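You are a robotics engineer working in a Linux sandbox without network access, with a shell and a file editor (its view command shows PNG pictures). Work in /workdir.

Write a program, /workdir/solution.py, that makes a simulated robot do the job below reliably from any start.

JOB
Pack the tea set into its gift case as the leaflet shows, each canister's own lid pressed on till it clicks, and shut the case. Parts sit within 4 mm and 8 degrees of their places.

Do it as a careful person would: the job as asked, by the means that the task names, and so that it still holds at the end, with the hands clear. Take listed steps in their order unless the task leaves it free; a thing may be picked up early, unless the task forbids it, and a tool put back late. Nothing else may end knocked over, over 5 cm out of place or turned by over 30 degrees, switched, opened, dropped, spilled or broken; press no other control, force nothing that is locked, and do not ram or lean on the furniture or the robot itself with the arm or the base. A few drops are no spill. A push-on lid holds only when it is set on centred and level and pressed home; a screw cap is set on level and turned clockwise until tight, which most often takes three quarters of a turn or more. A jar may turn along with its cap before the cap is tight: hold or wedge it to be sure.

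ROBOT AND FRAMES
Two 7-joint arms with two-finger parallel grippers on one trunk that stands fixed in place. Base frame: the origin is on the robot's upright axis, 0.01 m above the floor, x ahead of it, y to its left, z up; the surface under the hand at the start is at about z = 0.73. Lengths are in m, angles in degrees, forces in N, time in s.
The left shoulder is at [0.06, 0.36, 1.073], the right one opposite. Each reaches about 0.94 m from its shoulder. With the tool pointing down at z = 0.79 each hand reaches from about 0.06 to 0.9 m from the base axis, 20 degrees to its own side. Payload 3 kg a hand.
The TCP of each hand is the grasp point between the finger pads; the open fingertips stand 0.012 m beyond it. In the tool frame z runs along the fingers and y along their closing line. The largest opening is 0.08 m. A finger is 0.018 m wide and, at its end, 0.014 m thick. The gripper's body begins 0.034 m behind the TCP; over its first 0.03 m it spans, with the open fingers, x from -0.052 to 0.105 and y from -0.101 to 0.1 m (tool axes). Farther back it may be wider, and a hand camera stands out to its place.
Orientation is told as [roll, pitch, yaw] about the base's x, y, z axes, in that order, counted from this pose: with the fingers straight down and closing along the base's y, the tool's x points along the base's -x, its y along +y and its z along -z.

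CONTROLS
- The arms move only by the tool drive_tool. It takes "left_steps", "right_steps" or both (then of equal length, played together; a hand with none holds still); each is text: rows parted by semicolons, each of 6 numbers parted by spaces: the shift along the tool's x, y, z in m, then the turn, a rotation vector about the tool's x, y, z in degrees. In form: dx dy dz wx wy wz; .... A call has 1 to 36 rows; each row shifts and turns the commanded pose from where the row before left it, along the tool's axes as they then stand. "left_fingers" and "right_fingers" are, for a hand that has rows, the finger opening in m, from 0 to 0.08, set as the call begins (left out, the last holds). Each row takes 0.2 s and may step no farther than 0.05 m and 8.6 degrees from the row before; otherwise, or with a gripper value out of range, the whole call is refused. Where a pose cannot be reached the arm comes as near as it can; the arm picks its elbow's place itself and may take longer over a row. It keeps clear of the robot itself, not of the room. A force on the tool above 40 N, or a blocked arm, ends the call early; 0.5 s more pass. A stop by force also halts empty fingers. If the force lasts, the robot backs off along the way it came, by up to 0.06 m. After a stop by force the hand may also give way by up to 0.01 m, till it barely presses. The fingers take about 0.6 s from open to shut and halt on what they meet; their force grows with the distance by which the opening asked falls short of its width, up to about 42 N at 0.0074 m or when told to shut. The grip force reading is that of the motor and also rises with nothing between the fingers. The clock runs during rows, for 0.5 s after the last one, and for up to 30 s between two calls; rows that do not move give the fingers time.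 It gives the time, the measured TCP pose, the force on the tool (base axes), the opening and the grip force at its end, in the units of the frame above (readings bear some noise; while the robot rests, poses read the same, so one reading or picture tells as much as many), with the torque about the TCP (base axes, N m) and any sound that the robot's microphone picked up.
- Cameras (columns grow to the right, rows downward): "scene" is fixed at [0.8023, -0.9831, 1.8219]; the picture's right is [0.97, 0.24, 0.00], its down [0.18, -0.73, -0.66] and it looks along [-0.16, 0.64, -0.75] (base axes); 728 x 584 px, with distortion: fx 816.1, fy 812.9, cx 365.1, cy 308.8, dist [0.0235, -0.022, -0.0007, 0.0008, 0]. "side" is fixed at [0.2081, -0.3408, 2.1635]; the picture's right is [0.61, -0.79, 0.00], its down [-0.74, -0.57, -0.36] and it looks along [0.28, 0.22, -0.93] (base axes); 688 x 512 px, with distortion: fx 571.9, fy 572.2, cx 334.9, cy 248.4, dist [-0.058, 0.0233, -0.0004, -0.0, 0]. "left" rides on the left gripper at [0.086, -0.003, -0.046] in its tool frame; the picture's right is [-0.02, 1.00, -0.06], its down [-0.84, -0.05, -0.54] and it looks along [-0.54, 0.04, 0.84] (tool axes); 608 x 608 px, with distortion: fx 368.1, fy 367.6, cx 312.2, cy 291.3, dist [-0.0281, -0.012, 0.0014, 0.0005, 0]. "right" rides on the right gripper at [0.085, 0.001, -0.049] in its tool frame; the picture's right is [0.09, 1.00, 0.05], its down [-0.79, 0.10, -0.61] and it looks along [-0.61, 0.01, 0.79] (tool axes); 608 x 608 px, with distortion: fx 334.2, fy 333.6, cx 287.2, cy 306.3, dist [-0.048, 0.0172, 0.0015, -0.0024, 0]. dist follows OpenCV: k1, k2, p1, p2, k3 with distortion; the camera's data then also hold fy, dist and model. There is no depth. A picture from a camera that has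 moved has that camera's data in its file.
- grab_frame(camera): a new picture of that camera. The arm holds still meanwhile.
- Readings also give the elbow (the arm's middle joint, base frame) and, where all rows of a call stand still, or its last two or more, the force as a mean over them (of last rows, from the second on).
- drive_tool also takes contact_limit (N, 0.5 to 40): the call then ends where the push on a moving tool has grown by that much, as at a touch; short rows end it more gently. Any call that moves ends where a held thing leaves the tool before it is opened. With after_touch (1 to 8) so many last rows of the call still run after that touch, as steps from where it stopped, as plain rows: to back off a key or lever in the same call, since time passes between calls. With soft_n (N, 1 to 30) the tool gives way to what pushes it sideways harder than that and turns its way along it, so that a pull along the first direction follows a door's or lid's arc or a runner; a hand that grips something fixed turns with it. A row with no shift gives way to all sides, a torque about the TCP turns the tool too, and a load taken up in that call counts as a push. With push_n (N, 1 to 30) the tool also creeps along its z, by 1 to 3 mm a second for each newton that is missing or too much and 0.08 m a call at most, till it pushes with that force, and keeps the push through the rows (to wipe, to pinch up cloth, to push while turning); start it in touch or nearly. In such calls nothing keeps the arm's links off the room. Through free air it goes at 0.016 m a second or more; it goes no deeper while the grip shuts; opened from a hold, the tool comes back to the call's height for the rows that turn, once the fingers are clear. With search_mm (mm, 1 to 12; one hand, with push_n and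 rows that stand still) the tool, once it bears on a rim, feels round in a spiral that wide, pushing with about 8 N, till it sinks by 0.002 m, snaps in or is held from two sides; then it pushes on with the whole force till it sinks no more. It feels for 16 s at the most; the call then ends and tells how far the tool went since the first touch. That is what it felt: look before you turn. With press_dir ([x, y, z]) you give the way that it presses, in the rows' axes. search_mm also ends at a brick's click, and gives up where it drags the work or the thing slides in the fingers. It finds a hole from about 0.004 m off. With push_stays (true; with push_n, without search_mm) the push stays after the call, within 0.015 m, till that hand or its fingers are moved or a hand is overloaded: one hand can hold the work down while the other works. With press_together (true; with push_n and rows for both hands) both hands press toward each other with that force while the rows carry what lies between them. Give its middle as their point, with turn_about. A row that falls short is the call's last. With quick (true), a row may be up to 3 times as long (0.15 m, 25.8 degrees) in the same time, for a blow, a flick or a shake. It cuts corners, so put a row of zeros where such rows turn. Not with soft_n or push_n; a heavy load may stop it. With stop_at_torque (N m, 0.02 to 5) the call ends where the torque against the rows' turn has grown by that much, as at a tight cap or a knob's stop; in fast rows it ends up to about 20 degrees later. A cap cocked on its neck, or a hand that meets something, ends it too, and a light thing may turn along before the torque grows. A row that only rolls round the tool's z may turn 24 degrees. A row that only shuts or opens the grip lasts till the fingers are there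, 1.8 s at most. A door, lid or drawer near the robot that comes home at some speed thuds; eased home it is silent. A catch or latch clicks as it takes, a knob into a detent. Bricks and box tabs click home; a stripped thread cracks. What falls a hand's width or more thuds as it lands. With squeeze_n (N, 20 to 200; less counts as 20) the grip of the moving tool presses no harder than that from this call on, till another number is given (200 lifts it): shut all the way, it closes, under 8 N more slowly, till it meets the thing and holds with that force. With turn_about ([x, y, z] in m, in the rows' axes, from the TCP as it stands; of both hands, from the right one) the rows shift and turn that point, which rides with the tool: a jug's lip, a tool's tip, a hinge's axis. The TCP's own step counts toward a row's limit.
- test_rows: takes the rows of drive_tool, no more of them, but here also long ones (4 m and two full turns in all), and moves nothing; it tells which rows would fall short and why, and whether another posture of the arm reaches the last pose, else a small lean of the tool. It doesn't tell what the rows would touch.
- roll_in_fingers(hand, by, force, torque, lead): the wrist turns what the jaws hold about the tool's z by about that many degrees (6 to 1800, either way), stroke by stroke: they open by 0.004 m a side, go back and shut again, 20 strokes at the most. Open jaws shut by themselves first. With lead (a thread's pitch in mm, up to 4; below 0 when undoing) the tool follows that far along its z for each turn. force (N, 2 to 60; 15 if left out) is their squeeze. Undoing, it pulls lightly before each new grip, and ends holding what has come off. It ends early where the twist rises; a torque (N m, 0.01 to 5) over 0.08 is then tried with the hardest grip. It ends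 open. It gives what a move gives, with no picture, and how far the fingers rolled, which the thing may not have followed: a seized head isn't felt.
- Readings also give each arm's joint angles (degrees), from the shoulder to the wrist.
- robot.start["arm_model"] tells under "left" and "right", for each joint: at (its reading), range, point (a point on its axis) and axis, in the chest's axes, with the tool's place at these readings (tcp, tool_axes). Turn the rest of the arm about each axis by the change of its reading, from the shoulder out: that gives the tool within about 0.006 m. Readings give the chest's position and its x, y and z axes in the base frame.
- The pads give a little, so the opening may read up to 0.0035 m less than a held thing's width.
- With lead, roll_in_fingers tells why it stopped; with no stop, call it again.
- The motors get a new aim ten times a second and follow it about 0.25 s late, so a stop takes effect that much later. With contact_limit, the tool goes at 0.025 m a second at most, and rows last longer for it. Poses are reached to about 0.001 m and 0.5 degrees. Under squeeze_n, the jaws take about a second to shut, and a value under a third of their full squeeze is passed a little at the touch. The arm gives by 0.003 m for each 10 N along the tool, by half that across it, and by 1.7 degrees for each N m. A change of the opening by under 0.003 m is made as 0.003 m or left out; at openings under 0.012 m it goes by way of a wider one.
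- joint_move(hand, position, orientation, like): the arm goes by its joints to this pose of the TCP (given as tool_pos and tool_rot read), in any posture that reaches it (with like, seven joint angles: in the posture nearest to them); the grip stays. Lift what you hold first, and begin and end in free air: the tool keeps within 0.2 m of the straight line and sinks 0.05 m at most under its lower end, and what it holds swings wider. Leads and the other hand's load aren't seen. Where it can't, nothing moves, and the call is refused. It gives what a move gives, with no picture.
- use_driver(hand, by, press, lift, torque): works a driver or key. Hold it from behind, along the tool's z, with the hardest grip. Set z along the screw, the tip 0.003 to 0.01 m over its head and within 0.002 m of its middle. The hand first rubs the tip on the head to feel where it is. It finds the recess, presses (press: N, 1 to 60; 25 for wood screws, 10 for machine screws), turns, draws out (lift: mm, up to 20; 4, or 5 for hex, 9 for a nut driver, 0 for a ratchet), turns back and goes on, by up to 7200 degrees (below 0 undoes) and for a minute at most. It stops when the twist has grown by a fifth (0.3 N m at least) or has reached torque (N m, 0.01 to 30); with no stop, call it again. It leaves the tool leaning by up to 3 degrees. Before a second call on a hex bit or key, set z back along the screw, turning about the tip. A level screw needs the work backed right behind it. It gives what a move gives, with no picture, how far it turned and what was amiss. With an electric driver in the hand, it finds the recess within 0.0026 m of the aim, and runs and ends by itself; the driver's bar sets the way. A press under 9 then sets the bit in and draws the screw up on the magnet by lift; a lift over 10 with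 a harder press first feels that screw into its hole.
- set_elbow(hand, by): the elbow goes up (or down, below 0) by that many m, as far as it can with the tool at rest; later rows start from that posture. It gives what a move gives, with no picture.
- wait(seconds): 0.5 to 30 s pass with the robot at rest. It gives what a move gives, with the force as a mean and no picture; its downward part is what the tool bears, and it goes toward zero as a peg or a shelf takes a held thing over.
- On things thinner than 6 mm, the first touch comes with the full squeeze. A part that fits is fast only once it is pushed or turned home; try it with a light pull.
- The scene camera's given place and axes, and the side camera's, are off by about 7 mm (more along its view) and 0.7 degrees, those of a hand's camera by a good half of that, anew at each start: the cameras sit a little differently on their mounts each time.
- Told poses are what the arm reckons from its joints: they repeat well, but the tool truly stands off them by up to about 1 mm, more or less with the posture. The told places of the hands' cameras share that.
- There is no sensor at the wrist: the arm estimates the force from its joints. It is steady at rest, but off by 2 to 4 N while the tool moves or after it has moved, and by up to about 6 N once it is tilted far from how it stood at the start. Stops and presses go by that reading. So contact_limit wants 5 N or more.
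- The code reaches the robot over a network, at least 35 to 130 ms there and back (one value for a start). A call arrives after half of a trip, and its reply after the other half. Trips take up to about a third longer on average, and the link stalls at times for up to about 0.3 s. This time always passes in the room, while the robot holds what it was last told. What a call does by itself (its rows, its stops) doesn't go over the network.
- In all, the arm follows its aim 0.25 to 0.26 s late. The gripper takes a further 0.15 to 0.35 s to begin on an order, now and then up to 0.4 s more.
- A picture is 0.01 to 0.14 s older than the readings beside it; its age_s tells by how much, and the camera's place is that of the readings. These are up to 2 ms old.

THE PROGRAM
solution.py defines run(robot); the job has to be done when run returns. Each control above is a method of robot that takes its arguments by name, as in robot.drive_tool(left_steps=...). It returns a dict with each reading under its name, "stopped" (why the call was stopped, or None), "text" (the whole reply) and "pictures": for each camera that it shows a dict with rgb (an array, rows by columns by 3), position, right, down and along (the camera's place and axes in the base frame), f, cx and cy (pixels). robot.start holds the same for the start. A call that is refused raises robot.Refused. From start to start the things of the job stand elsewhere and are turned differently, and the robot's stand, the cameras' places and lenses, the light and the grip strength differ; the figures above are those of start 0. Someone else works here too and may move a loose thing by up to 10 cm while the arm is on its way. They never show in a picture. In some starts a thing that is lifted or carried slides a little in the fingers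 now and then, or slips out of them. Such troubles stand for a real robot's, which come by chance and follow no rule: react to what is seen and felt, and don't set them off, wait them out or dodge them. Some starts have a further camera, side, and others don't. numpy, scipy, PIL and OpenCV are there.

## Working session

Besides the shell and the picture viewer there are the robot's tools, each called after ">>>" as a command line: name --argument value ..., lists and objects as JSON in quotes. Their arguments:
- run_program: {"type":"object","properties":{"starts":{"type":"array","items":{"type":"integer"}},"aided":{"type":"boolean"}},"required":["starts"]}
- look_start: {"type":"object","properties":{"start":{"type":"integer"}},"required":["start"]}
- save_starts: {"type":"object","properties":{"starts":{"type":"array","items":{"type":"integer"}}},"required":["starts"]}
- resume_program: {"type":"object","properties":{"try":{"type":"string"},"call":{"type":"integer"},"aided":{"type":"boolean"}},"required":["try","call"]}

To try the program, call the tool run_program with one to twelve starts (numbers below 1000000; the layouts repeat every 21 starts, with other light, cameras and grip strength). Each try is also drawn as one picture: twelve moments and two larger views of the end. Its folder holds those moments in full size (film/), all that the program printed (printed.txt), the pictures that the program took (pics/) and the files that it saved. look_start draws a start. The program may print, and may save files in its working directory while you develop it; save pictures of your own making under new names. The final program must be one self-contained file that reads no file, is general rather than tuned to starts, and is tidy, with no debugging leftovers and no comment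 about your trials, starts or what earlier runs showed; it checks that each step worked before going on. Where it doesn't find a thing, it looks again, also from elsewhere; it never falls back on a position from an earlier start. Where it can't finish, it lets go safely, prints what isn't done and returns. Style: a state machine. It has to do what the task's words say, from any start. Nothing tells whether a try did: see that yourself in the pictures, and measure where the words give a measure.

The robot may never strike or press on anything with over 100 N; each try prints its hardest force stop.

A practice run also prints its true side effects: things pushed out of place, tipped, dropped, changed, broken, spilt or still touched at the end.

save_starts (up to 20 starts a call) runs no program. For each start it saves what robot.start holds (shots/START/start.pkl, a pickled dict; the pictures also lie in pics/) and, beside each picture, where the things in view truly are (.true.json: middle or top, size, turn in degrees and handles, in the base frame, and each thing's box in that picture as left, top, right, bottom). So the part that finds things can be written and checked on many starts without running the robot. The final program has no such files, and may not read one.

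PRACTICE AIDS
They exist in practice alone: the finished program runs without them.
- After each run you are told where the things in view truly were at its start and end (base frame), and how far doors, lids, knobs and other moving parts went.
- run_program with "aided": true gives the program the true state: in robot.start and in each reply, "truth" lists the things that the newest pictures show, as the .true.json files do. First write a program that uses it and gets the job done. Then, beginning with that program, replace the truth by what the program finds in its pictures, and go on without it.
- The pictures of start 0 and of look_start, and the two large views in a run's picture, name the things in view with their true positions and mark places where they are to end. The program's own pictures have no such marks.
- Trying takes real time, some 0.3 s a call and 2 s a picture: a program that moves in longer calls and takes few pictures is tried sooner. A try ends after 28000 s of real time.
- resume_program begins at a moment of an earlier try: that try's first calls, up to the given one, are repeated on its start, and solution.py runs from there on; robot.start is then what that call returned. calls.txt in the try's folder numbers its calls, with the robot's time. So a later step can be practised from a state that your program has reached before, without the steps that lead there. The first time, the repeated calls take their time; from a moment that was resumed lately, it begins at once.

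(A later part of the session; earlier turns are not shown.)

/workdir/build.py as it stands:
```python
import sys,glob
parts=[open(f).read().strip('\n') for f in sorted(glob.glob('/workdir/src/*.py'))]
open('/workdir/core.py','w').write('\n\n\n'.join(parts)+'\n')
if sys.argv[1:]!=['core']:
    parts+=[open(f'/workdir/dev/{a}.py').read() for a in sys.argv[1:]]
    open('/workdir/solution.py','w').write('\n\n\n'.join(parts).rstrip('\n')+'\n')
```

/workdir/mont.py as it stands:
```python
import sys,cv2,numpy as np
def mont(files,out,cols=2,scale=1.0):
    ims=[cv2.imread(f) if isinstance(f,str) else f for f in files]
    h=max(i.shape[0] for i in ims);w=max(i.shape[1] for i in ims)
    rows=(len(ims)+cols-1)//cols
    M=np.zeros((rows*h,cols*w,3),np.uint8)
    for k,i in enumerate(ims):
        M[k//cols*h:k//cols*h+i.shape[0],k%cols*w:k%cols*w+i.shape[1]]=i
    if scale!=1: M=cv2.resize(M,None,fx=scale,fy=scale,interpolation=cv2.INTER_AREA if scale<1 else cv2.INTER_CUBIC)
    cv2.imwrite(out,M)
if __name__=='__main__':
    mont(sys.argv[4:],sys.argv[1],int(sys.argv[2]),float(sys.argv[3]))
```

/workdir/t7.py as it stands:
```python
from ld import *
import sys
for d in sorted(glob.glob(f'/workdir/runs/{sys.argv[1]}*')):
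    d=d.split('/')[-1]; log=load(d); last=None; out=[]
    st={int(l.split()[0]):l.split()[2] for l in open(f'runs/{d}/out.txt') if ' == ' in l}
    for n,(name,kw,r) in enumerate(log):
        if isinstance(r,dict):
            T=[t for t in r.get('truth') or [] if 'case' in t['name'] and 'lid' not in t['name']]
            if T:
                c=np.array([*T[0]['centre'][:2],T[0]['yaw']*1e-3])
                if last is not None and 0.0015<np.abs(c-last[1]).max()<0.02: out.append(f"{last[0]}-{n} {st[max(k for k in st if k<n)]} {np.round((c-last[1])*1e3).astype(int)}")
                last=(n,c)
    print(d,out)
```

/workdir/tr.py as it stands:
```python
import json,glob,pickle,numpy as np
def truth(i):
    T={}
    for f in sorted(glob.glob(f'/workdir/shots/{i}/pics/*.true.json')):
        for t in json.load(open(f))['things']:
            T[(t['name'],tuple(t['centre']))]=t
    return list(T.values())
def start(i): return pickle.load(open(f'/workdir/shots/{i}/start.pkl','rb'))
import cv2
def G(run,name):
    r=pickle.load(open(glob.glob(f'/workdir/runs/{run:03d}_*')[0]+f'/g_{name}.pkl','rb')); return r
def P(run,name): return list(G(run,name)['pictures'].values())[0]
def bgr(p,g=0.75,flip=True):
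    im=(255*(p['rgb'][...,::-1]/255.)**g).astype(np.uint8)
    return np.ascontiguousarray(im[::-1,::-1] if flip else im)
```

>>> run_program --starts '[66,67,68,69,70,71]' --aided true

```text
start 66: the program ran to its end; ended at 883 s after 508 calls; force stops 0; side effects: none; picture: runs/027_start66/film.png
truly, at the start (base frame, m): wooden gift case middle [0.609, 0.138, 0.762], turned -73.0 degrees; small clay teapot middle [0.574, 0.443, 0.769], turned -116.0 degrees; small clay lid middle [0.578, -0.294, 0.758], turned 114.0 degrees; green serving beaker middle [0.412, -0.077, 0.773], turned -99.0 degrees; tea strainer middle [0.702, -0.174, 0.759], turned -67.0 degrees; white tasting cup middle [0.773, 0.422, 0.766], turned 76.0 degrees; white tasting cup middle [0.717, 0.36, 0.766], turned 94.0 degrees; white tasting cup middle [0.536, 0.565, 0.766], turned -56.0 degrees; green tasting cup middle [0.367, 0.018, 0.766], turned 117.0 degrees; green tasting cup middle [0.736, 0.491, 0.766], turned -37.0 degrees; green tasting cup middle [0.365, 0.112, 0.766], turned 98.0 degrees; red tea canister middle [0.845, 0.081, 0.775], turned 153.0 degrees; black tea canister middle [0.631, 0.603, 0.775], turned -1.0 degrees; blue tea canister middle [0.453, -0.218, 0.775], turned 140.0 degrees; red canister lid middle [0.343, 0.496, 0.754], turned 42.0 degrees; black canister lid middle [0.552, -0.183, 0.754], turned 80.0 degrees
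truly, at the end (base frame, m): wooden gift case middle [0.569, 0.178, 0.762], turned -178.0 degrees; small clay teapot middle [0.653, 0.116, 0.78], turned -177.0 degrees; small clay lid middle [0.653, 0.116, 0.81], turned -104.0 degrees; green serving beaker middle [0.532, 0.108, 0.783], turned 103.0 degrees; tea strainer middle [0.532, 0.107, 0.806], turned 35.0 degrees; white tasting cup middle [0.536, 0.189, 0.776], turned 28.0 degrees; white tasting cup middle [0.68, 0.194, 0.776], turned 76.0 degrees; white tasting cup middle [0.608, 0.192, 0.776], turned -84.0 degrees; green tasting cup middle [0.533, 0.257, 0.776], turned -151.0 degrees; green tasting cup middle [0.677, 0.262, 0.776], turned -95.0 degrees; green tasting cup middle [0.605, 0.26, 0.776], turned 70.0 degrees; red tea canister middle [0.46, 0.099, 0.785], turned 15.0 degrees; black tea canister middle [0.455, 0.173, 0.785], turned -59.0 degrees; blue tea canister middle [0.452, 0.247, 0.785], turned 163.0 degrees; red canister lid middle [0.46, 0.099, 0.813], turned 44.0 degrees; black canister lid middle [0.455, 0.173, 0.813], turned 113.0 degrees

start 67: the program ran to its end; ended at 1098 s after 592 calls; force stops 0; side effects: none; picture: runs/027_start67/film.png
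truly, at the start (base frame, m): wooden gift case middle [0.48, -0.058, 0.758], turned 82.0 degrees; small clay teapot middle [0.381, 0.379, 0.766], turned -95.0 degrees; small clay lid middle [0.655, -0.472, 0.754], turned -94.0 degrees; green serving beaker middle [0.562, 0.212, 0.77], turned -110.0 degrees; tea strainer middle [0.752, 0.174, 0.755], turned -25.0 degrees; white tasting cup middle [0.669, 0.265, 0.763], turned 178.0 degrees; white tasting cup middle [0.662, 0.192, 0.763], turned 163.0 degrees; white tasting cup middle [0.466, -0.375, 0.763], turned 94.0 degrees; green tasting cup middle [0.665, 0.366, 0.763], turned -49.0 degrees; green tasting cup middle [0.718, 0.059, 0.763], turned -154.0 degrees; green tasting cup middle [0.714, -0.297, 0.763], turned -83.0 degrees; red tea canister middle [0.748, -0.161, 0.772], turned 117.0 degrees; black tea canister middle [0.323, 0.216, 0.772], turned -112.0 degrees; blue tea canister middle [0.579, -0.337, 0.772], turned 63.0 degrees; red canister lid middle [0.857, -0.282, 0.75], turned 0.0 degrees; black canister lid middle [0.542, 0.32, 0.75], turned -177.0 degrees
truly, at the end (base frame, m): wooden gift case middle [0.443, 0.023, 0.758], turned 171.0 degrees; small clay teapot middle [0.514, -0.057, 0.777], turned 171.0 degrees; small clay lid middle [0.514, -0.057, 0.809], turned 7.0 degrees; green serving beaker middle [0.392, -0.042, 0.781], turned -49.0 degrees; tea strainer middle [0.392, -0.041, 0.805], turned -44.0 degrees; white tasting cup middle [0.559, 0.018, 0.773], turned -171.0 degrees; white tasting cup middle [0.484, 0.029, 0.773], turned 76.0 degrees; white tasting cup middle [0.411, 0.041, 0.773], turned 125.0 degrees; green tasting cup middle [0.57, 0.087, 0.773], turned -8.0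 degrees; green tasting cup middle [0.495, 0.098, 0.773], turned -133.0 degrees; green tasting cup middle [0.422, 0.11, 0.773], turned 28.0 degrees; red tea canister middle [0.315, -0.035, 0.783], turned -62.0 degrees; black tea canister middle [0.327, 0.04, 0.783], turned -51.0 degrees; blue tea canister middle [0.338, 0.117, 0.783], turned 144.0 degrees; red canister lid middle [0.315, -0.035, 0.812], turned -99.0 degrees; black canister lid middle [0.327, 0.04, 0.812], turned 134.0 degrees

start 68: the program ran to its end; ended at 928 s after 540 calls; force stops 0; side effects: none; picture: runs/027_start68/film.png
truly, at the start (base frame, m): wooden gift case middle [0.628, 0.048, 0.755], turned -90.0 degrees; small clay teapot middle [0.45, 0.292, 0.763], turned -51.0 degrees; small clay lid middle [0.392, -0.199, 0.751], turned -21.0 degrees; green serving beaker middle [0.697, -0.213, 0.767], turned -143.0 degrees; tea strainer middle [0.781, 0.237, 0.752], turned 30.0 degrees; white tasting cup middle [0.825, 0.4, 0.759], turned 177.0 degrees; white tasting cup middle [0.474, 0.462, 0.759], turned 178.0 degrees; white tasting cup middle [0.669, 0.256, 0.759], turned -160.0 degrees; green tasting cup middle [0.844, 0.172, 0.759], turned 32.0 degrees; green tasting cup middle [0.548, -0.281, 0.759], turned 144.0 degrees; green tasting cup middle [0.679, 0.402, 0.759], turned 150.0 degrees; red tea canister middle [0.855, -0.039, 0.769], turned 52.0 degrees; black tea canister middle [0.434, 0.135, 0.769], turned 53.0 degrees; blue tea canister middle [0.779, -0.249, 0.769], turned -32.0 degrees; red canister lid middle [0.705, -0.358, 0.747], turned 14.0 degrees; black canister lid middle [0.601, -0.172, 0.747], turned -158.0 degrees
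truly, at the end (base frame, m): wooden gift case middle [0.468, 0.046, 0.755], turned -1.0 degrees; small clay teapot middle [0.387, 0.114, 0.773], turned 0.0 degrees; small clay lid middle [0.387, 0.115, 0.804], turned 8.0 degrees; green serving beaker middle [0.509, 0.115, 0.777], turned -84.0 degrees; tea strainer middle [0.509, 0.114, 0.801], turned 9.0 degrees; white tasting cup middle [0.43, 0.034, 0.77], turned 16.0 degrees; white tasting cup middle [0.354, 0.035, 0.77], turned -174.0 degrees; white tasting cup middle [0.501, 0.034, 0.77], turned -170.0 degrees; green tasting cup middle [0.5, -0.037, 0.77], turned 152.0 degrees; green tasting cup middle [0.355, -0.034, 0.77], turned -177.0 degrees; green tasting cup middle [0.427, -0.035, 0.77], turned 18.0 degrees; red tea canister middle [0.584, 0.12, 0.779], turned 161.0 degrees; black tea canister middle [0.582, 0.045, 0.779], turned -28.0 degrees; blue tea canister middle [0.582, -0.032, 0.779], turned -3.0 degrees; red canister lid middle [0.584, 0.12, 0.807], turned 53.0 degrees; black canister lid middle [0.582, 0.045, 0.807], turned -149.0 degrees

start 69: the program ran to its end; ended at 959 s after 537 calls; force stops 0; side effects: none; picture: runs/027_start69/film.png
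truly, at the start (base frame, m): wooden gift case middle [0.538, 0.008, 0.765], turned 155.0 degrees; small clay teapot middle [0.429, 0.246, 0.772], turned -159.0 degrees; small clay lid middle [0.603, 0.363, 0.761], turned -28.0 degrees; green serving beaker middle [0.377, -0.198, 0.776], turned 139.0 degrees; tea strainer middle [0.397, -0.341, 0.762], turned 70.0 degrees; white tasting cup middle [0.815, 0.06, 0.769], turned 74.0 degrees; white tasting cup middle [0.931, -0.176, 0.769], turned 37.0 degrees; white tasting cup middle [0.78, -0.052, 0.769], turned 46.0 degrees; green tasting cup middle [0.784, 0.387, 0.769], turned 26.0 degrees; green tasting cup middle [0.624, 0.217, 0.769], turned -46.0 degrees; green tasting cup middle [0.511, 0.351, 0.769], turned 57.0 degrees; red tea canister middle [0.751, 0.21, 0.778], turned -122.0 degrees; black tea canister middle [0.618, -0.336, 0.778], turned -53.0 degrees; blue tea canister middle [0.767, -0.136, 0.778], turned 37.0 degrees; red canister lid middle [0.73, -0.246, 0.757], turned -82.0 degrees; black canister lid middle [0.69, -0.38, 0.757], turned -155.0 degrees
truly, at the end (base frame, m): wooden gift case middle [0.458, 0.01, 0.765], turned 170.0 degrees; small clay teapot middle [0.524, -0.068, 0.782], turned 169.0 degrees; small clay lid middle [0.525, -0.069, 0.812], turned -58.0 degrees; green serving beaker middle [0.409, -0.049, 0.786], turned -101.0 degrees; tea strainer middle [0.409, -0.049, 0.808], turned 60.0 degrees; white tasting cup middle [0.499, 0.015, 0.779], turned -126.0 degrees; white tasting cup middle [0.429, 0.027, 0.779], turned -78.0 degrees; white tasting cup middle [0.567, 0.003, 0.779], turned 16.0 degrees; green tasting cup middle [0.51, 0.079, 0.779], turned -45.0 degrees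; green tasting cup middle [0.579, 0.067, 0.779], turned -96.0 degrees; green tasting cup middle [0.441, 0.092, 0.779], turned -13.0 degrees; red tea canister middle [0.338, -0.042, 0.788], turned 108.0 degrees; black tea canister middle [0.35, 0.028, 0.788], turned 102.0 degrees; blue tea canister middle [0.362, 0.1, 0.788], turned 47.0 degrees; red canister lid middle [0.338, -0.042, 0.815], turned 8.0 degrees; black canister lid middle [0.35, 0.028, 0.815], turned -106.0 degrees

start 70: the program ran to its end; ended at 1029 s after 581 calls; force stops 0; side effects: none; picture: runs/027_start70/film.png
truly, at the start (base frame, m): wooden gift case middle [0.62, -0.02, 0.746], turned -93.0 degrees; small clay teapot middle [0.464, 0.213, 0.754], turned -1.0 degrees; small clay lid middle [0.584, 0.268, 0.743], turned -157.0 degrees; green serving beaker middle [0.801, 0.261, 0.758], turned -114.0 degrees; tea strainer middle [0.82, 0.177, 0.744], turned 35.0 degrees; white tasting cup middle [0.86, 0.085, 0.751], turned -176.0 degrees; white tasting cup middle [0.706, -0.222, 0.751], turned -38.0 degrees; white tasting cup middle [0.679, 0.229, 0.751], turned 31.0 degrees; green tasting cup middle [0.424, -0.229, 0.751], turned 39.0 degrees; green tasting cup middle [0.458, -0.115, 0.751], turned 30.0 degrees; green tasting cup middle [0.861, 0.006, 0.751], turned 86.0 degrees; red tea canister middle [0.739, -0.324, 0.76], turned -47.0 degrees; black tea canister middle [0.545, -0.232, 0.76], turned 87.0 degrees; blue tea canister middle [0.408, -0.056, 0.76], turned 174.0 degrees; red canister lid middle [0.713, 0.373, 0.738], turned -107.0 degrees; black canister lid middle [0.591, -0.299, 0.738], turned 159.0 degrees
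truly, at the end (base frame, m): wooden gift case middle [0.619, -0.181, 0.746], turned -108.0 degrees; small clay teapot middle [0.704, -0.125, 0.764], turned -107.0 degrees; small clay lid middle [0.703, -0.125, 0.794], turned -34.0 degrees; green serving beaker middle [0.671, -0.237, 0.768], turned 148.0 degrees; tea strainer middle [0.672, -0.238, 0.79], turned -63.0 degrees; white tasting cup middle [0.597, -0.207, 0.761], turned -144.0 degrees; white tasting cup middle [0.619, -0.141, 0.761], turned -66.0 degrees; white tasting cup middle [0.64, -0.074, 0.761], turned -47.0 degrees; green tasting cup middle [0.556, -0.12, 0.761], turned 51.0 degrees; green tasting cup middle [0.577, -0.054, 0.761], turned -8.0 degrees; green tasting cup middle [0.535, -0.187, 0.761], turned -82.0 degrees; red tea canister middle [0.654, -0.308, 0.77], turned -95.0 degrees; black tea canister middle [0.586, -0.286, 0.77], turned 49.0 degrees; blue tea canister middle [0.517, -0.264, 0.77], turned 157.0 degrees; red canister lid middle [0.654, -0.308, 0.797], turned -175.0 degrees; black canister lid middle [0.586, -0.286, 0.797], turned 161.0 degrees

start 71: the program ran to its end; ended at 1181 s after 667 calls; force stops 0; side effects: none; picture: runs/027_start71/film.png
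truly, at the start (base frame, m): wooden gift case middle [0.634, 0.05, 0.752], turned -76.0 degrees; small clay teapot middle [0.427, 0.301, 0.76], turned -15.0 degrees; small clay lid middle [0.611, 0.49, 0.748], turned -103.0 degrees; green serving beaker middle [0.394, 0.162, 0.763], turned -5.0 degrees; tea strainer middle [0.51, -0.225, 0.75], turned 79.0 degrees; white tasting cup middle [0.585, -0.221, 0.756], turned -66.0 degrees; white tasting cup middle [0.473, 0.012, 0.756], turned -32.0 degrees; white tasting cup middle [0.562, 0.333, 0.756], turned 146.0 degrees; green tasting cup middle [0.418, -0.185, 0.756], turned 104.0 degrees; green tasting cup middle [0.878, 0.059, 0.756], turned 144.0 degrees; green tasting cup middle [0.738, 0.375, 0.756], turned -172.0 degrees; red tea canister middle [0.862, 0.149, 0.765], turned 168.0 degrees; black tea canister middle [0.53, 0.45, 0.765], turned 45.0 degrees; blue tea canister middle [0.683, -0.192, 0.765], turned -78.0 degrees; red canister lid middle [0.714, 0.48, 0.744], turned 129.0 degrees; black canister lid middle [0.805, -0.236, 0.744], turned -73.0 degrees
truly, at the end (base frame, m): wooden gift case middle [0.593, 0.051, 0.752], turned -150.0 degrees; small clay teapot middle [0.694, 0.033, 0.77], turned -150.0 degrees; small clay lid middle [0.694, 0.033, 0.8], turned -124.0 degrees; green serving beaker middle [0.593, -0.027, 0.774], turned -105.0 degrees; tea strainer middle [0.592, -0.027, 0.796], turned -59.0 degrees; white tasting cup middle [0.558, 0.045, 0.767], turned 92.0 degrees; white tasting cup middle [0.62, 0.081, 0.767], turned -107.0 degrees; white tasting cup middle [0.684, 0.114, 0.767], turned -145.0 degrees; green tasting cup middle [0.587, 0.139, 0.767], turned 113.0 degrees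; green tasting cup middle [0.526, 0.103, 0.767], turned -50.0 degrees; green tasting cup middle [0.649, 0.174, 0.767], turned 168.0 degrees; red tea canister middle [0.532, -0.069, 0.776], turned 68.0 degrees; black tea canister middle [0.495, -0.005, 0.776], turned 23.0 degrees; blue tea canister middle [0.46, 0.06, 0.776], turned 111.0 degrees; red canister lid middle [0.532, -0.069, 0.803], turned 78.0 degrees; black canister lid middle [0.495, -0.005, 0.803], turned 75.0 degrees
```

```bash
cd /workdir; python3 rep.py 027 | cut -c1-170; python3 t7.py 027; ls runs/027_start71
```

```text
--- 027_start66 snaps 3 507 == finish t=879 cpu=116
52 STOCK 16 views 20 []
52 MOVE [-40. 40.] 105.0 0
507 LID 0.0
--- 027_start67 snaps 3 591 == finish t=1094 cpu=95
51 STOCK 16 views 20 []
51 MOVE [40. 0.] 75.0 1
208 TROUBLE the white cup is not where it was <white cup left lean 0 cost 1.7>
246 FALLEN ['cup'] 4 [714. 126. 755.6] cup [710.7 120.3 761.9] tilt 0.0 ev 99.74 white tasting cup [-0.7 0.7 1.1] 0
246 MOVE [-80. 80.] 15.0 0
591 LID 0.0
--- 027_start68 snaps 3 539 == finish t=924 cpu=179
51 STOCK 16 views 20 []
51 MOVE [-160. 0.] 90.0 2
235 sight white cup 0.39 [ 1.8 -0.5 0. ] [-2.3 1.8 -0.2] 0
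242 ~SLID joint_move white cup [ 3.1 0.6 -1.5] tilt 12 vs 12.2
539 LID 0.0
--- 027_start69 snaps 3 536 == finish t=955 cpu=67
51 STOCK 16 views 20 []
51 MOVE [-80. 0.] 15.0 1
536 LID 0.0
--- 027_start70 snaps 3 580 == finish t=1025 cpu=127
51 STOCK 16 views 20 []
51 MOVE [ -0. -160.] 15.0 4
481 sits [ 0.3 1.8 -2.1] green cup 4 0.81 yaw 0.01 2.14 <red lid right lean 0 cost 2.5>
538 sits [ 0.2 1.8 -2.2] green cup 4 0.82 yaw 0.0 2.22 <blue lid right lean 0 cost 2.8>
580 LID 0.0
--- 027_start71 snaps 3 666 == finish t=1178 cpu=151
51 STOCK 16 views 20 []
51 MOVE [-40. 0.] 75.0 1
199 ! joint_move stopped: stopped (right hand): the held thing left the tool
199 ~SLID joint_move white cup [-44.1 -2.9 85.3] tilt 81 vs 0.5
199 TROUBLE the white cup is not in the fingers <white cup right lean -0 cost 1.8>
238 FALLEN ['cup'] 4 [478. 242. 750.3] cup [475.4 238.8 758. ] tilt 81.0 ev 71.77 white tasting cup [ 0.6 0.2 -1. ] 81
273 TROUBLE the white cup is not where it was <white cup right lean 0 cost 1.9>
313 FALLEN ['cup'] 4 [466. 222. 750.1] cup [466.5 217.3 755.5] tilt 0.0 ev 66.23 white tasting cup [ 0.5 -0.3 0.5] 0
666 LID 0.0
027_start66 ['61-62 move_case [-3  4 -9]']
027_start67 ['79-80 move_case [ 2 -1  6]', '255-256 move_case [-7  7  1]']
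027_start68 ['92-93 move_case [ 1 -1  7]', '93-94 move_case [-1  1 15]']
027_start69 ['77-78 move_case [-6 -1  1]']
027_start70 ['125-126 move_case [  0 -14  -1]', '546-547 shut [-2 -1  0]']
027_start71 ['77-78 move_case [  0   1 -12]', '632-633 shut [-2  1  0]']
calls.txt
film
film.png
log.pkl
out.txt
pics
printed.txt
snap.pkl
solution.py
```

View /workdir/runs/027_start71/film.png

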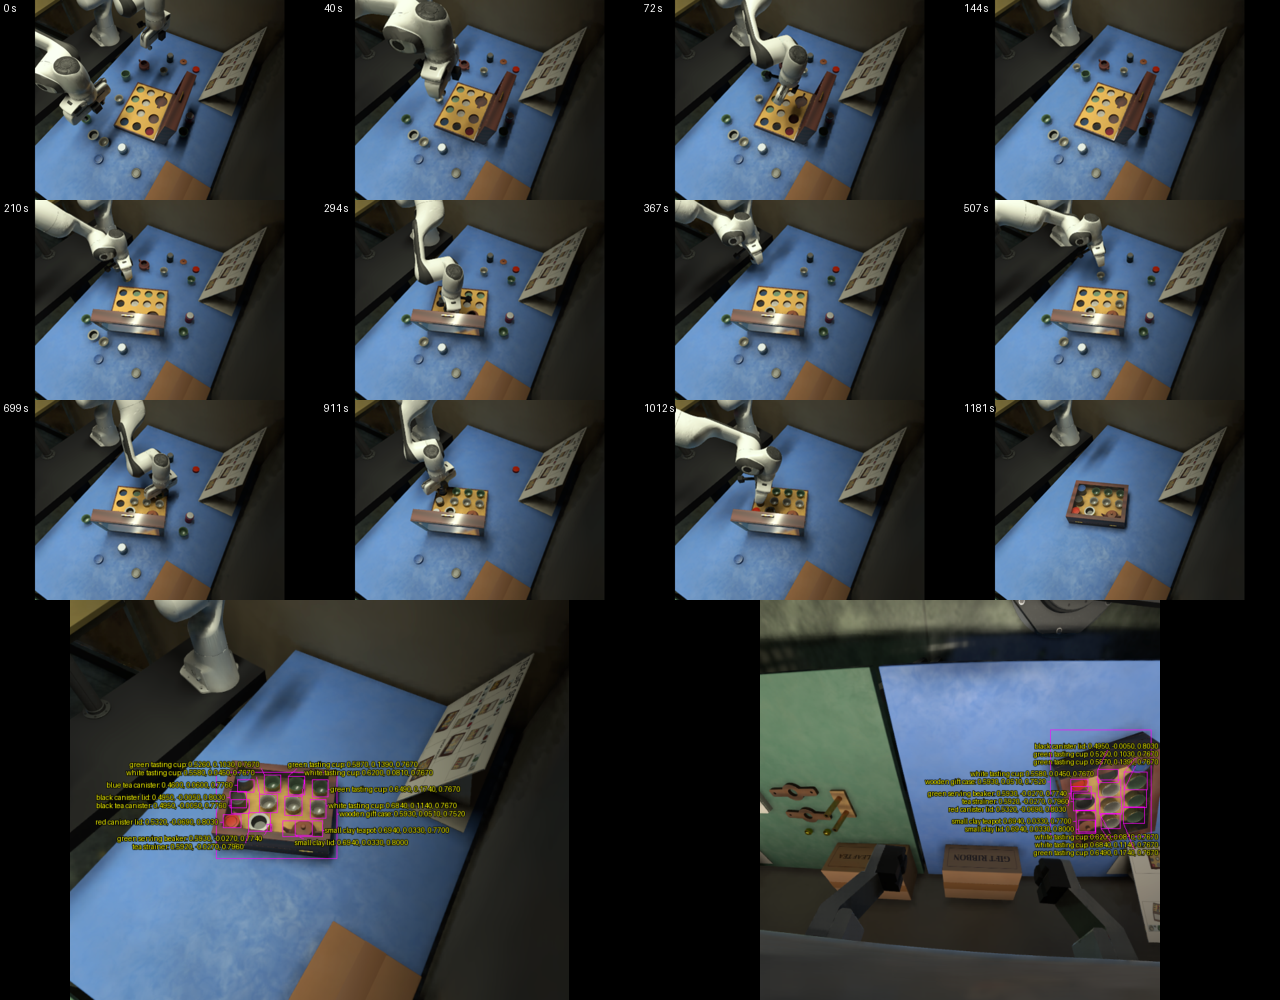

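```bash
cd /workdir && cat ld.py | head -30; ls runs/027_start71/pics | head -30; ls shots | tr '\n' ' '; ls shots/21 shots/21/pics
```

```text
import glob,pickle,cv2,numpy as np,os
from core import *
from mont import mont
import tr
np.set_printoptions(precision=4,suppress=True,linewidth=170)
def load(d):
    d='/workdir/runs/'+d; log=pickle.load(open(d+'/log.pkl','rb'))
    fs=sorted([f for f in glob.glob(d+'/pics/*.png') if not os.path.basename(f).startswith('000_')],key=lambda f:int(os.path.basename(f).split('_')[0]))
    k=0
    for name,kw,r in log[1:]:
        if name=='grab_frame':
            if k<len(fs): r['pictures'][kw['camera']]['file']=fs[k]
            k+=1
    return log
def pic(p): return dict(p,rgb=cv2.imread(p['file'])[...,::-1])
def views(d,only=None):
    log=load(d); out={}; M={}; last=log[0][2]
    for n,(name,kw,r) in enumerate(log):
        if name=='grab_frame':
            c=kw['camera']
            if c not in('left','right'): continue
            p=r['pictures'][c]
            if c not in M:
                a=last[c+'_tool_rot']; M[c]=Mount(p,tool_pose(last[c+'_tool_pos'],*a[::-1])); M[c].name=c
            elif only is None or n in only: out[n]=View(pic(p),M[c],last[c+'_opening'])
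        elif isinstance(r,dict) and 'time' in r: last=r
    return out,M,log
def show(a,g=0.7): return np.ascontiguousarray((255*(np.clip(a[...,::-1],0,255)/255.)**g).astype(np.uint8))
def plane(v,o,ex,ey,xr,yr,res=0.25,grid=10,g=0.6):
    import geo0
000_left.json
000_left.png
000_right.json
000_right.png
000_scene.json
000_scene.png
000_side.json
000_side.png
001_left.json
001_left.png
002_right.json
002_right.png
009_left.json
009_left.png
011_left.json
011_left.png
014_left.json
014_left.png
016_left.json
016_left.png
019_left.json
019_left.png
021_left.json
021_left.png
025_right.json
025_right.png
027_right.json
027_right.png
030_right.json
030_right.png
0 1 10 11 12 13 14 15 16 17 18 19 2 21 22 23 24 25 26 27 3 30 31 32 33 38 39 4 40 42 43 44 46 5 54 6 63 7 8 9 shots/21:
pics
start.pkl

shots/21/pics:
000_left.json
000_left.png
000_left.true.json
000_right.json
000_right.png
000_right.true.json
000_scene.json
000_scene.png
000_scene.true.json
000_side.json
000_side.png
000_side.true.json
```

```bash
cd /workdir && cat > leaf.py <<'EOF'
import glob,cv2,numpy as np,sys,os
out=[]
for d in sorted(sum([glob.glob(f'runs/{p}*') for p in sys.argv[1:]],[])):
    best=(0,None)
    for f in sorted(glob.glob(d+'/pics/*_left.png')):
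        im=cv2.imread(f); h=cv2.cvtColor(cv2.GaussianBlur(im,(0,0),1),cv2.COLOR_BGR2HSV)
        m=((h[...,1]<70)&(h[...,2]>90)).astype(np.uint8); m[470:]=0
        m=cv2.morphologyEx(m,cv2.MORPH_OPEN,np.ones((3,3)))
        for c in cv2.findContours(m,cv2.RETR_EXTERNAL,cv2.CHAIN_APPROX_SIMPLE)[0]:
            c=cv2.convexHull(c); a=cv2.contourArea(c); q=cv2.approxPolyDP(c,.02*cv2.arcLength(c,True),True)[:,0]
            if a>12000 and len(q)==4 and q.min()>2 and q.max()<605:
                q=q.astype(np.float32)
                if np.linalg.norm(q[1]-q[0])+np.linalg.norm(q[3]-q[2])<np.linalg.norm(q[2]-q[1])+np.linalg.norm(q[3]-q[0]): q=np.roll(q,1,0)
                w=cv2.warpPerspective(im,cv2.getPerspectiveTransform(q,np.float32([[0,0],[440,0],[440,320],[0,320]])),(440,320),flags=cv2.INTER_CUBIC)
                s=a*min(cv2.Canny(w,40,100).mean(),12)
                if s>best[0]: best=(s,w)
    if best[1] is not None:
        cv2.putText(best[1],d[-2:],(3,16),0,.6,(0,0,255),2); out.append(best)
out=[w for s,w in sorted(out,key=lambda b:-b[0])[:9]]
while len(out)%3: out.append(out[0]*0)
for f in glob.glob('view/*'): os.remove(f)
cv2.imwrite('view/leaf.png',np.vstack([np.hstack(out[i:i+3]) for i in range(0,len(out),3)]))
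EOF
python3 leaf.py 027 026 025 024 022 021 020
```

```text
(no output)
```

View /workdir/view/leaf.png

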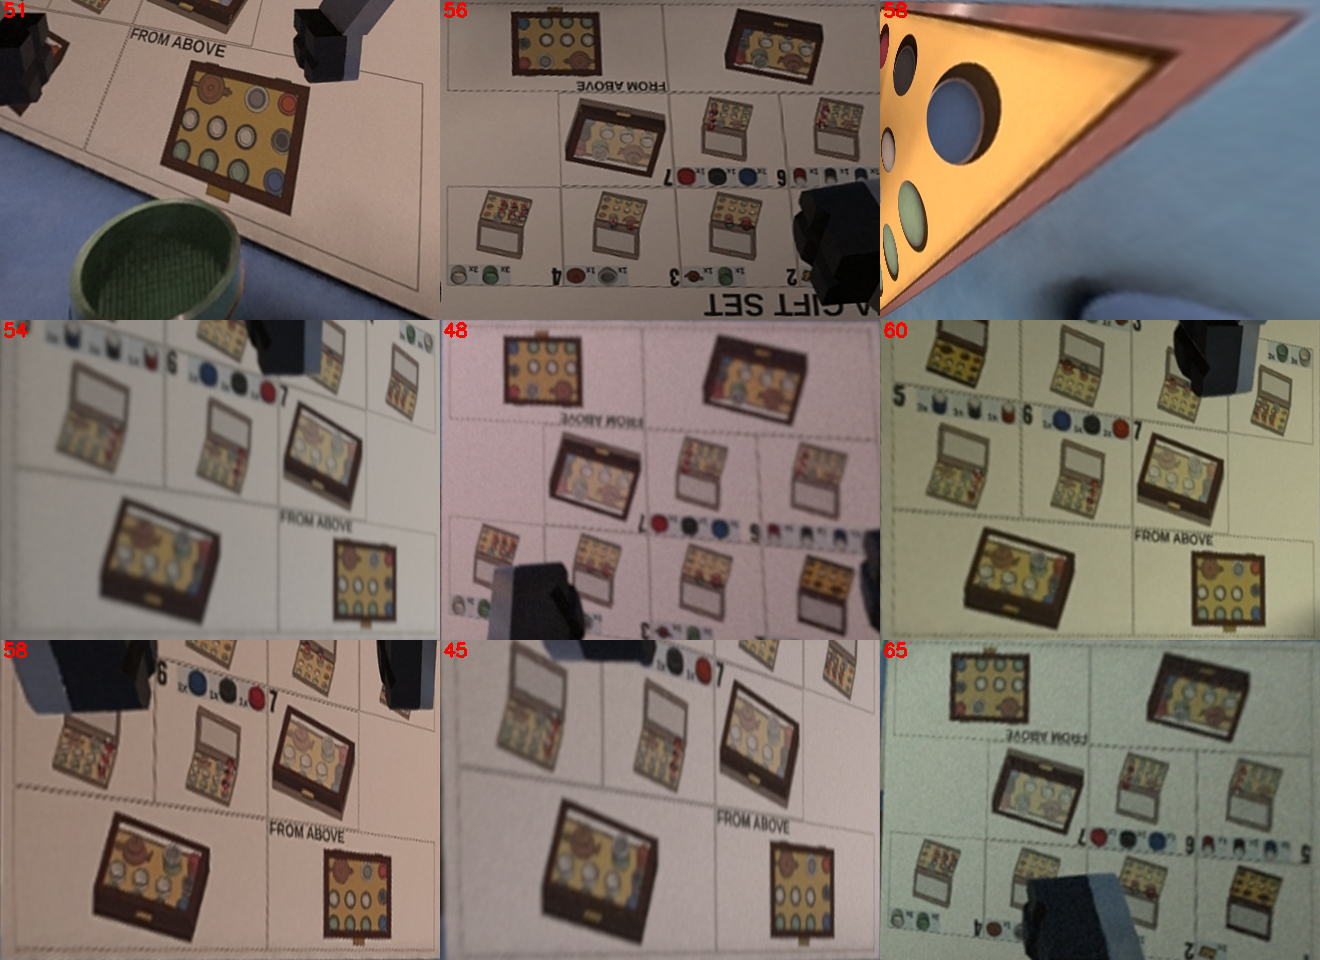

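```bash
cd /workdir; python3 build.py && python3 -c "import solution" && wc solution.py && grep -n -i "truth\|open(\|pickle\|note(\|print(" solution.py; md5sum solution.py; ls runs/027_start71/film; grep -n -i "snap" runs/027_start71/calls.txt | head -3 | cut -c1-200; tail -3 runs/027_start71/calls.txt | cut -c1-200
```

```text
  2642  15288 129884 solution.py
2379:            print(f"Not done: {self.last_trouble}. Not packed: {', '.join(left) or 'nothing'}. The case is not shut.")
c813b1d80d62da5e0cea7dddba1609ab  solution.py
00_0s.png
01_40s.png
02_72s.png
03_144s.png
04_210s.png
05_294s.png
06_367s.png
07_507s.png
08_699s.png
09_911s.png
10_1012s.png
11_1181s.png
665 1177.5 s joint_move
666 1177.5 s grab_frame
667 1181.4 s joint_move
```

>>> run_program --starts '[20,72,73,74,75,76]'

```text
start 20: the program ran to its end; ended at 976 s after 538 calls; force stops 0; side effects: none; picture: runs/028_start20/film.png
truly, at the start (base frame, m): wooden gift case middle [0.601, -0.092, 0.749], turned -89.0 degrees; small clay teapot middle [0.43, 0.306, 0.756], turned -167.0 degrees; small clay lid middle [0.716, 0.327, 0.745], turned 64.0 degrees; green serving beaker middle [0.598, -0.403, 0.759], turned -85.0 degrees; tea strainer middle [0.726, 0.258, 0.746], turned -100.0 degrees; white tasting cup middle [0.367, 0.074, 0.753], turned -53.0 degrees; white tasting cup middle [0.616, 0.32, 0.753], turned -53.0 degrees; white tasting cup middle [0.53, 0.108, 0.753], turned -107.0 degrees; green tasting cup middle [0.376, -0.444, 0.753], turned -37.0 degrees; green tasting cup middle [0.711, 0.168, 0.753], turned -137.0 degrees; green tasting cup middle [0.588, 0.225, 0.753], turned 38.0 degrees; red tea canister middle [0.862, -0.305, 0.761], turned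 -123.0 degrees; black tea canister middle [0.863, -0.117, 0.761], turned 87.0 degrees; blue tea canister middle [0.381, -0.203, 0.761], turned -26.0 degrees; red canister lid middle [0.527, -0.297, 0.741], turned 1.0 degrees; black canister lid middle [0.697, -0.428, 0.741], turned -18.0 degrees
truly, at the end (base frame, m): wooden gift case middle [0.601, -0.053, 0.749], turned -45.0 degrees; small clay teapot middle [0.591, 0.047, 0.766], turned -44.0 degrees; small clay lid middle [0.592, 0.048, 0.795], turned 130.0 degrees; green serving beaker middle [0.674, -0.032, 0.769], turned -50.0 degrees; tea strainer middle [0.673, -0.032, 0.791], turned 145.0 degrees; white tasting cup middle [0.614, -0.083, 0.763], turned -108.0 degrees; white tasting cup middle [0.566, -0.034, 0.763], turned -103.0 degrees; white tasting cup middle [0.517, 0.015, 0.763], turned 163.0 degrees; green tasting cup middle [0.471, -0.032, 0.763], turned -21.0 degrees; green tasting cup middle [0.568, -0.129, 0.763], turned 118.0 degrees; green tasting cup middle [0.52, -0.081, 0.763], turned -16.0 degrees; red tea canister middle [0.728, -0.079, 0.771], turned -78.0 degrees; black tea canister middle [0.677, -0.129, 0.771], turned 133.0 degrees; blue tea canister middle [0.628, -0.179, 0.771], turned -51.0 degrees; red canister lid middle [0.728, -0.079, 0.798], turned 156.0 degrees; black canister lid middle [0.677, -0.129, 0.798], turned 17.0 degrees

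start 72: the program ran to its end; ended at 1240 s after 684 calls; force stops 0; side effects: none; picture: runs/028_start72/film.png
truly, at the start (base frame, m): wooden gift case middle [0.698, -0.014, 0.75], turned 152.0 degrees; small clay teapot middle [0.446, 0.218, 0.758], turned 165.0 degrees; small clay lid middle [0.553, 0.316, 0.747], turned -94.0 degrees; green serving beaker middle [0.829, 0.257, 0.761], turned -51.0 degrees; tea strainer middle [0.737, 0.194, 0.748], turned 89.0 degrees; white tasting cup middle [0.525, 0.388, 0.755], turned -143.0 degrees; white tasting cup middle [0.633, 0.214, 0.755], turned -40.0 degrees; white tasting cup middle [0.686, 0.351, 0.755], turned -173.0 degrees; green tasting cup middle [0.381, -0.16, 0.755], turned -120.0 degrees; green tasting cup middle [0.667, -0.234, 0.755], turned -61.0 degrees; green tasting cup middle [0.428, -0.068, 0.755], turned 169.0 degrees; red tea canister middle [0.496, -0.348, 0.763], turned -111.0 degrees; black tea canister middle [0.937, -0.211, 0.763], turned -112.0 degrees; blue tea canister middle [0.81, 0.377, 0.763], turned 78.0 degrees; red canister lid middle [0.539, -0.233, 0.743], turned -173.0 degrees; black canister lid middle [0.707, -0.288, 0.743], turned -23.0 degrees
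truly, at the end (base frame, m): wooden gift case middle [0.577, 0.148, 0.75], turned -163.0 degrees; small clay teapot middle [0.67, 0.11, 0.768], turned -163.0 degrees; small clay lid middle [0.67, 0.109, 0.797], turned -127.0 degrees; green serving beaker middle [0.56, 0.074, 0.771], turned 166.0 degrees; tea strainer middle [0.56, 0.074, 0.794], turned -90.0 degrees; white tasting cup middle [0.61, 0.171, 0.765], turned -136.0 degrees; white tasting cup middle [0.544, 0.15, 0.765], turned -21.0 degrees; white tasting cup middle [0.677, 0.19, 0.765], turned -7.0 degrees; green tasting cup middle [0.658, 0.253, 0.765], turned 0.0 degrees; green tasting cup middle [0.59, 0.234, 0.765], turned 95.0 degrees; green tasting cup middle [0.525, 0.213, 0.765], turned -74.0 degrees; red tea canister middle [0.492, 0.048, 0.773], turned -55.0 degrees; black tea canister middle [0.473, 0.117, 0.773], turned 111.0 degrees; blue tea canister middle [0.452, 0.185, 0.773], turned -85.0 degrees; red canister lid middle [0.492, 0.048, 0.8], turned 174.0 degrees; black canister lid middle [0.473, 0.117, 0.8], turned 11.0 degrees

start 73: the program ran to its end; ended at 1232 s after 704 calls; force stops 0; side effects: none; picture: runs/028_start73/film.png
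truly, at the start (base frame, m): wooden gift case middle [0.811, -0.107, 0.754], turned -1.0 degrees; small clay teapot middle [0.525, 0.091, 0.762], turned -80.0 degrees; small clay lid middle [0.693, 0.124, 0.751], turned 101.0 degrees; green serving beaker middle [0.581, 0.212, 0.765], turned -100.0 degrees; tea strainer middle [0.414, -0.381, 0.752], turned -71.0 degrees; white tasting cup middle [0.776, 0.234, 0.758], turned 14.0 degrees; white tasting cup middle [0.404, -0.096, 0.758], turned 164.0 degrees; white tasting cup middle [0.805, -0.32, 0.758], turned 69.0 degrees; green tasting cup middle [0.668, -0.28, 0.758], turned -161.0 degrees; green tasting cup middle [0.51, -0.011, 0.758], turned 96.0 degrees; green tasting cup middle [0.511, -0.193, 0.758], turned 100.0 degrees; red tea canister middle [0.471, 0.171, 0.767], turned -34.0 degrees; black tea canister middle [0.661, 0.28, 0.767], turned 53.0 degrees; blue tea canister middle [0.6, -0.124, 0.767], turned 112.0 degrees; red canister lid middle [0.621, -0.412, 0.746], turned 82.0 degrees; black canister lid middle [0.6, -0.318, 0.746], turned -121.0 degrees
truly, at the end (base frame, m): wooden gift case middle [0.413, -0.027, 0.754], turned -17.0 degrees; small clay teapot middle [0.358, 0.055, 0.772], turned -16.0 degrees; small clay lid middle [0.358, 0.055, 0.801], turned 104.0 degrees; green serving beaker middle [0.468, 0.025, 0.775], turned 43.0 degrees; tea strainer middle [0.468, 0.025, 0.797], turned -119.0 degrees; white tasting cup middle [0.44, -0.049, 0.768], turned -173.0 degrees; white tasting cup middle [0.307, -0.007, 0.768], turned -143.0 degrees; white tasting cup middle [0.373, -0.027, 0.768], turned 72.0 degrees; green tasting cup middle [0.29, -0.071, 0.768], turned -138.0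 degrees; green tasting cup middle [0.421, -0.11, 0.768], turned 98.0 degrees; green tasting cup middle [0.355, -0.09, 0.768], turned 43.0 degrees; red tea canister middle [0.538, 0.009, 0.777], turned -30.0 degrees; black tea canister middle [0.518, -0.059, 0.777], turned -3.0 degrees; blue tea canister middle [0.497, -0.127, 0.777], turned 36.0 degrees; red canister lid middle [0.538, 0.009, 0.804], turned 133.0 degrees; black canister lid middle [0.518, -0.059, 0.804], turned -88.0 degrees

start 74: the program ran to its end; ended at 1458 s after 800 calls; force stops 0; side effects: none; picture: runs/028_start74/film.png
truly, at the start (base frame, m): wooden gift case middle [0.538, 0.291, 0.765], turned -8.0 degrees; small clay teapot middle [0.584, 0.783, 0.772], turned -94.0 degrees; small clay lid middle [0.48, 0.021, 0.761], turned 42.0 degrees; green serving beaker middle [0.848, 0.249, 0.776], turned -158.0 degrees; tea strainer middle [0.668, 0.604, 0.762], turned -65.0 degrees; white tasting cup middle [0.544, 0.563, 0.769], turned -162.0 degrees; white tasting cup middle [0.823, 0.348, 0.769], turned -171.0 degrees; white tasting cup middle [0.755, 0.486, 0.769], turned -62.0 degrees; green tasting cup middle [0.85, 0.44, 0.769], turned -112.0 degrees; green tasting cup middle [0.547, 0.097, 0.769], turned 0.0 degrees; green tasting cup middle [0.275, 0.532, 0.769], turned -130.0 degrees; red tea canister middle [0.662, 0.059, 0.778], turned 168.0 degrees; black tea canister middle [0.927, 0.257, 0.778], turned 148.0 degrees; blue tea canister middle [0.604, -0.081, 0.778], turned -12.0 degrees; red canister lid middle [0.773, -0.039, 0.757], turned 22.0 degrees; black canister lid middle [0.8, 0.081, 0.757], turned -85.0 degrees
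truly, at the end (base frame, m): wooden gift case middle [0.54, 0.089, 0.765], turned -7.0 degrees; small clay teapot middle [0.468, 0.165, 0.783], turned -5.0 degrees; small clay lid middle [0.469, 0.164, 0.813], turned 72.0 degrees; green serving beaker middle [0.586, 0.152, 0.786], turned -135.0 degrees; tea strainer middle [0.587, 0.151, 0.809], turned -132.0 degrees; white tasting cup middle [0.429, 0.09, 0.779], turned -169.0 degrees; white tasting cup middle [0.5, 0.082, 0.779], turned 173.0 degrees; white tasting cup middle [0.571, 0.073, 0.779], turned 161.0 degrees; green tasting cup middle [0.491, 0.015, 0.779], turned 121.0 degrees; green tasting cup middle [0.42, 0.023, 0.779], turned 2.0 degrees; green tasting cup middle [0.562, 0.006, 0.779], turned 126.0 degrees; red tea canister middle [0.659, 0.148, 0.788], turned 36.0 degrees; black tea canister middle [0.651, 0.075, 0.788], turned -126.0 degrees; blue tea canister middle [0.641, 0.003, 0.788], turned 11.0 degrees; red canister lid middle [0.659, 0.148, 0.816], turned 115.0 degrees; black canister lid middle [0.651, 0.075, 0.816], turned -93.0 degrees

start 75: the program ran to its end; ended at 1293 s after 689 calls; force stops 0; side effects: none; picture: runs/028_start75/film.png
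truly, at the start (base frame, m): wooden gift case middle [0.788, -0.151, 0.751], turned 85.0 degrees; small clay teapot middle [0.49, 0.203, 0.758], turned 25.0 degrees; small clay lid middle [0.741, -0.388, 0.747], turned 154.0 degrees; green serving beaker middle [0.401, -0.272, 0.761], turned -70.0 degrees; tea strainer middle [0.809, 0.241, 0.748], turned 36.0 degrees; white tasting cup middle [0.387, -0.176, 0.755], turned -19.0 degrees; white tasting cup middle [0.664, 0.129, 0.755], turned 52.0 degrees; white tasting cup middle [0.673, 0.283, 0.755], turned -111.0 degrees; green tasting cup middle [0.553, 0.006, 0.755], turned -155.0 degrees; green tasting cup middle [0.558, -0.257, 0.755], turned 75.0 degrees; green tasting cup middle [0.745, 0.089, 0.755], turned -50.0 degrees; red tea canister middle [0.539, -0.14, 0.763], turned 101.0 degrees; black tea canister middle [0.376, -0.002, 0.763], turned -174.0 degrees; blue tea canister middle [0.731, -0.485, 0.763], turned -148.0 degrees; red canister lid middle [0.415, -0.361, 0.743], turned 113.0 degrees; black canister lid middle [0.544, 0.318, 0.743], turned -81.0 degrees
truly, at the end (base frame, m): wooden gift case middle [0.587, 0.09, 0.751], turned -171.0 degrees; small clay teapot middle [0.672, 0.041, 0.768], turned -170.0 degrees; small clay lid middle [0.672, 0.041, 0.796], turned -167.0 degrees; green serving beaker middle [0.561, 0.021, 0.771], turned -31.0 degrees; tea strainer middle [0.561, 0.022, 0.793], turned 5.0 degrees; white tasting cup middle [0.622, 0.107, 0.764], turned 11.0 degrees; white tasting cup middle [0.556, 0.096, 0.764], turned 131.0 degrees; white tasting cup middle [0.687, 0.118, 0.764], turned -75.0 degrees; green tasting cup middle [0.612, 0.17, 0.764], turned -26.0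 degrees; green tasting cup middle [0.545, 0.16, 0.764], turned -116.0 degrees; green tasting cup middle [0.677, 0.179, 0.764], turned -175.0 degrees; red tea canister middle [0.494, 0.004, 0.773], turned -160.0 degrees; black tea canister middle [0.483, 0.073, 0.773], turned -154.0 degrees; blue tea canister middle [0.472, 0.142, 0.773], turned 1.0 degrees; red canister lid middle [0.494, 0.004, 0.799], turned 162.0 degrees; black canister lid middle [0.483, 0.073, 0.799], turned -102.0 degrees

start 76: the program ran to its end; ended at 1177 s after 631 calls; force stops 0; side effects: none; picture: runs/028_start76/film.png
truly, at the start (base frame, m): wooden gift case middle [0.615, 0.007, 0.751], turned -61.0 degrees; small clay teapot middle [0.387, 0.225, 0.759], turned 95.0 degrees; small clay lid middle [0.88, -0.063, 0.748], turned -80.0 degrees; green serving beaker middle [0.588, 0.235, 0.762], turned -28.0 degrees; tea strainer middle [0.378, 0.084, 0.749], turned 37.0 degrees; white tasting cup middle [0.794, 0.219, 0.756], turned -39.0 degrees; white tasting cup middle [0.804, -0.243, 0.756], turned -77.0 degrees; white tasting cup middle [0.881, 0.04, 0.756], turned -78.0 degrees; green tasting cup middle [0.562, -0.261, 0.756], turned -77.0 degrees; green tasting cup middle [0.478, 0.335, 0.756], turned -165.0 degrees; green tasting cup middle [0.694, 0.274, 0.756], turned 56.0 degrees; red tea canister middle [0.41, 0.459, 0.764], turned -13.0 degrees; black tea canister middle [0.667, 0.33, 0.764], turned 46.0 degrees; blue tea canister middle [0.409, -0.22, 0.764], turned -9.0 degrees; red canister lid middle [0.74, 0.462, 0.743], turned -109.0 degrees; black canister lid middle [0.35, -0.224, 0.743], turned -114.0 degrees
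truly, at the end (base frame, m): wooden gift case middle [0.575, -0.112, 0.751], turned -151.0 degrees; small clay teapot middle [0.675, -0.129, 0.769], turned -149.0 degrees; small clay lid middle [0.674, -0.129, 0.799], turned 21.0 degrees; green serving beaker middle [0.575, -0.189, 0.772], turned -69.0 degrees; tea strainer middle [0.575, -0.188, 0.795], turned 46.0 degrees; white tasting cup middle [0.602, -0.083, 0.766], turned -89.0 degrees; white tasting cup middle [0.662, -0.048, 0.766], turned -26.0 degrees; white tasting cup middle [0.541, -0.118, 0.766], turned 108.0 degrees; green tasting cup middle [0.508, -0.059, 0.766], turned 11.0 degrees; green tasting cup middle [0.569, -0.025, 0.766], turned 164.0 degrees; green tasting cup middle [0.632, 0.008, 0.766], turned 75.0 degrees; red tea canister middle [0.514, -0.228, 0.774], turned 36.0 degrees; black tea canister middle [0.479, -0.166, 0.774], turned 35.0 degrees; blue tea canister middle [0.443, -0.103, 0.774], turned -21.0 degrees; red canister lid middle [0.514, -0.228, 0.801], turned -160.0 degrees; black canister lid middle [0.479, -0.166, 0.801], turned -65.0 degrees
```

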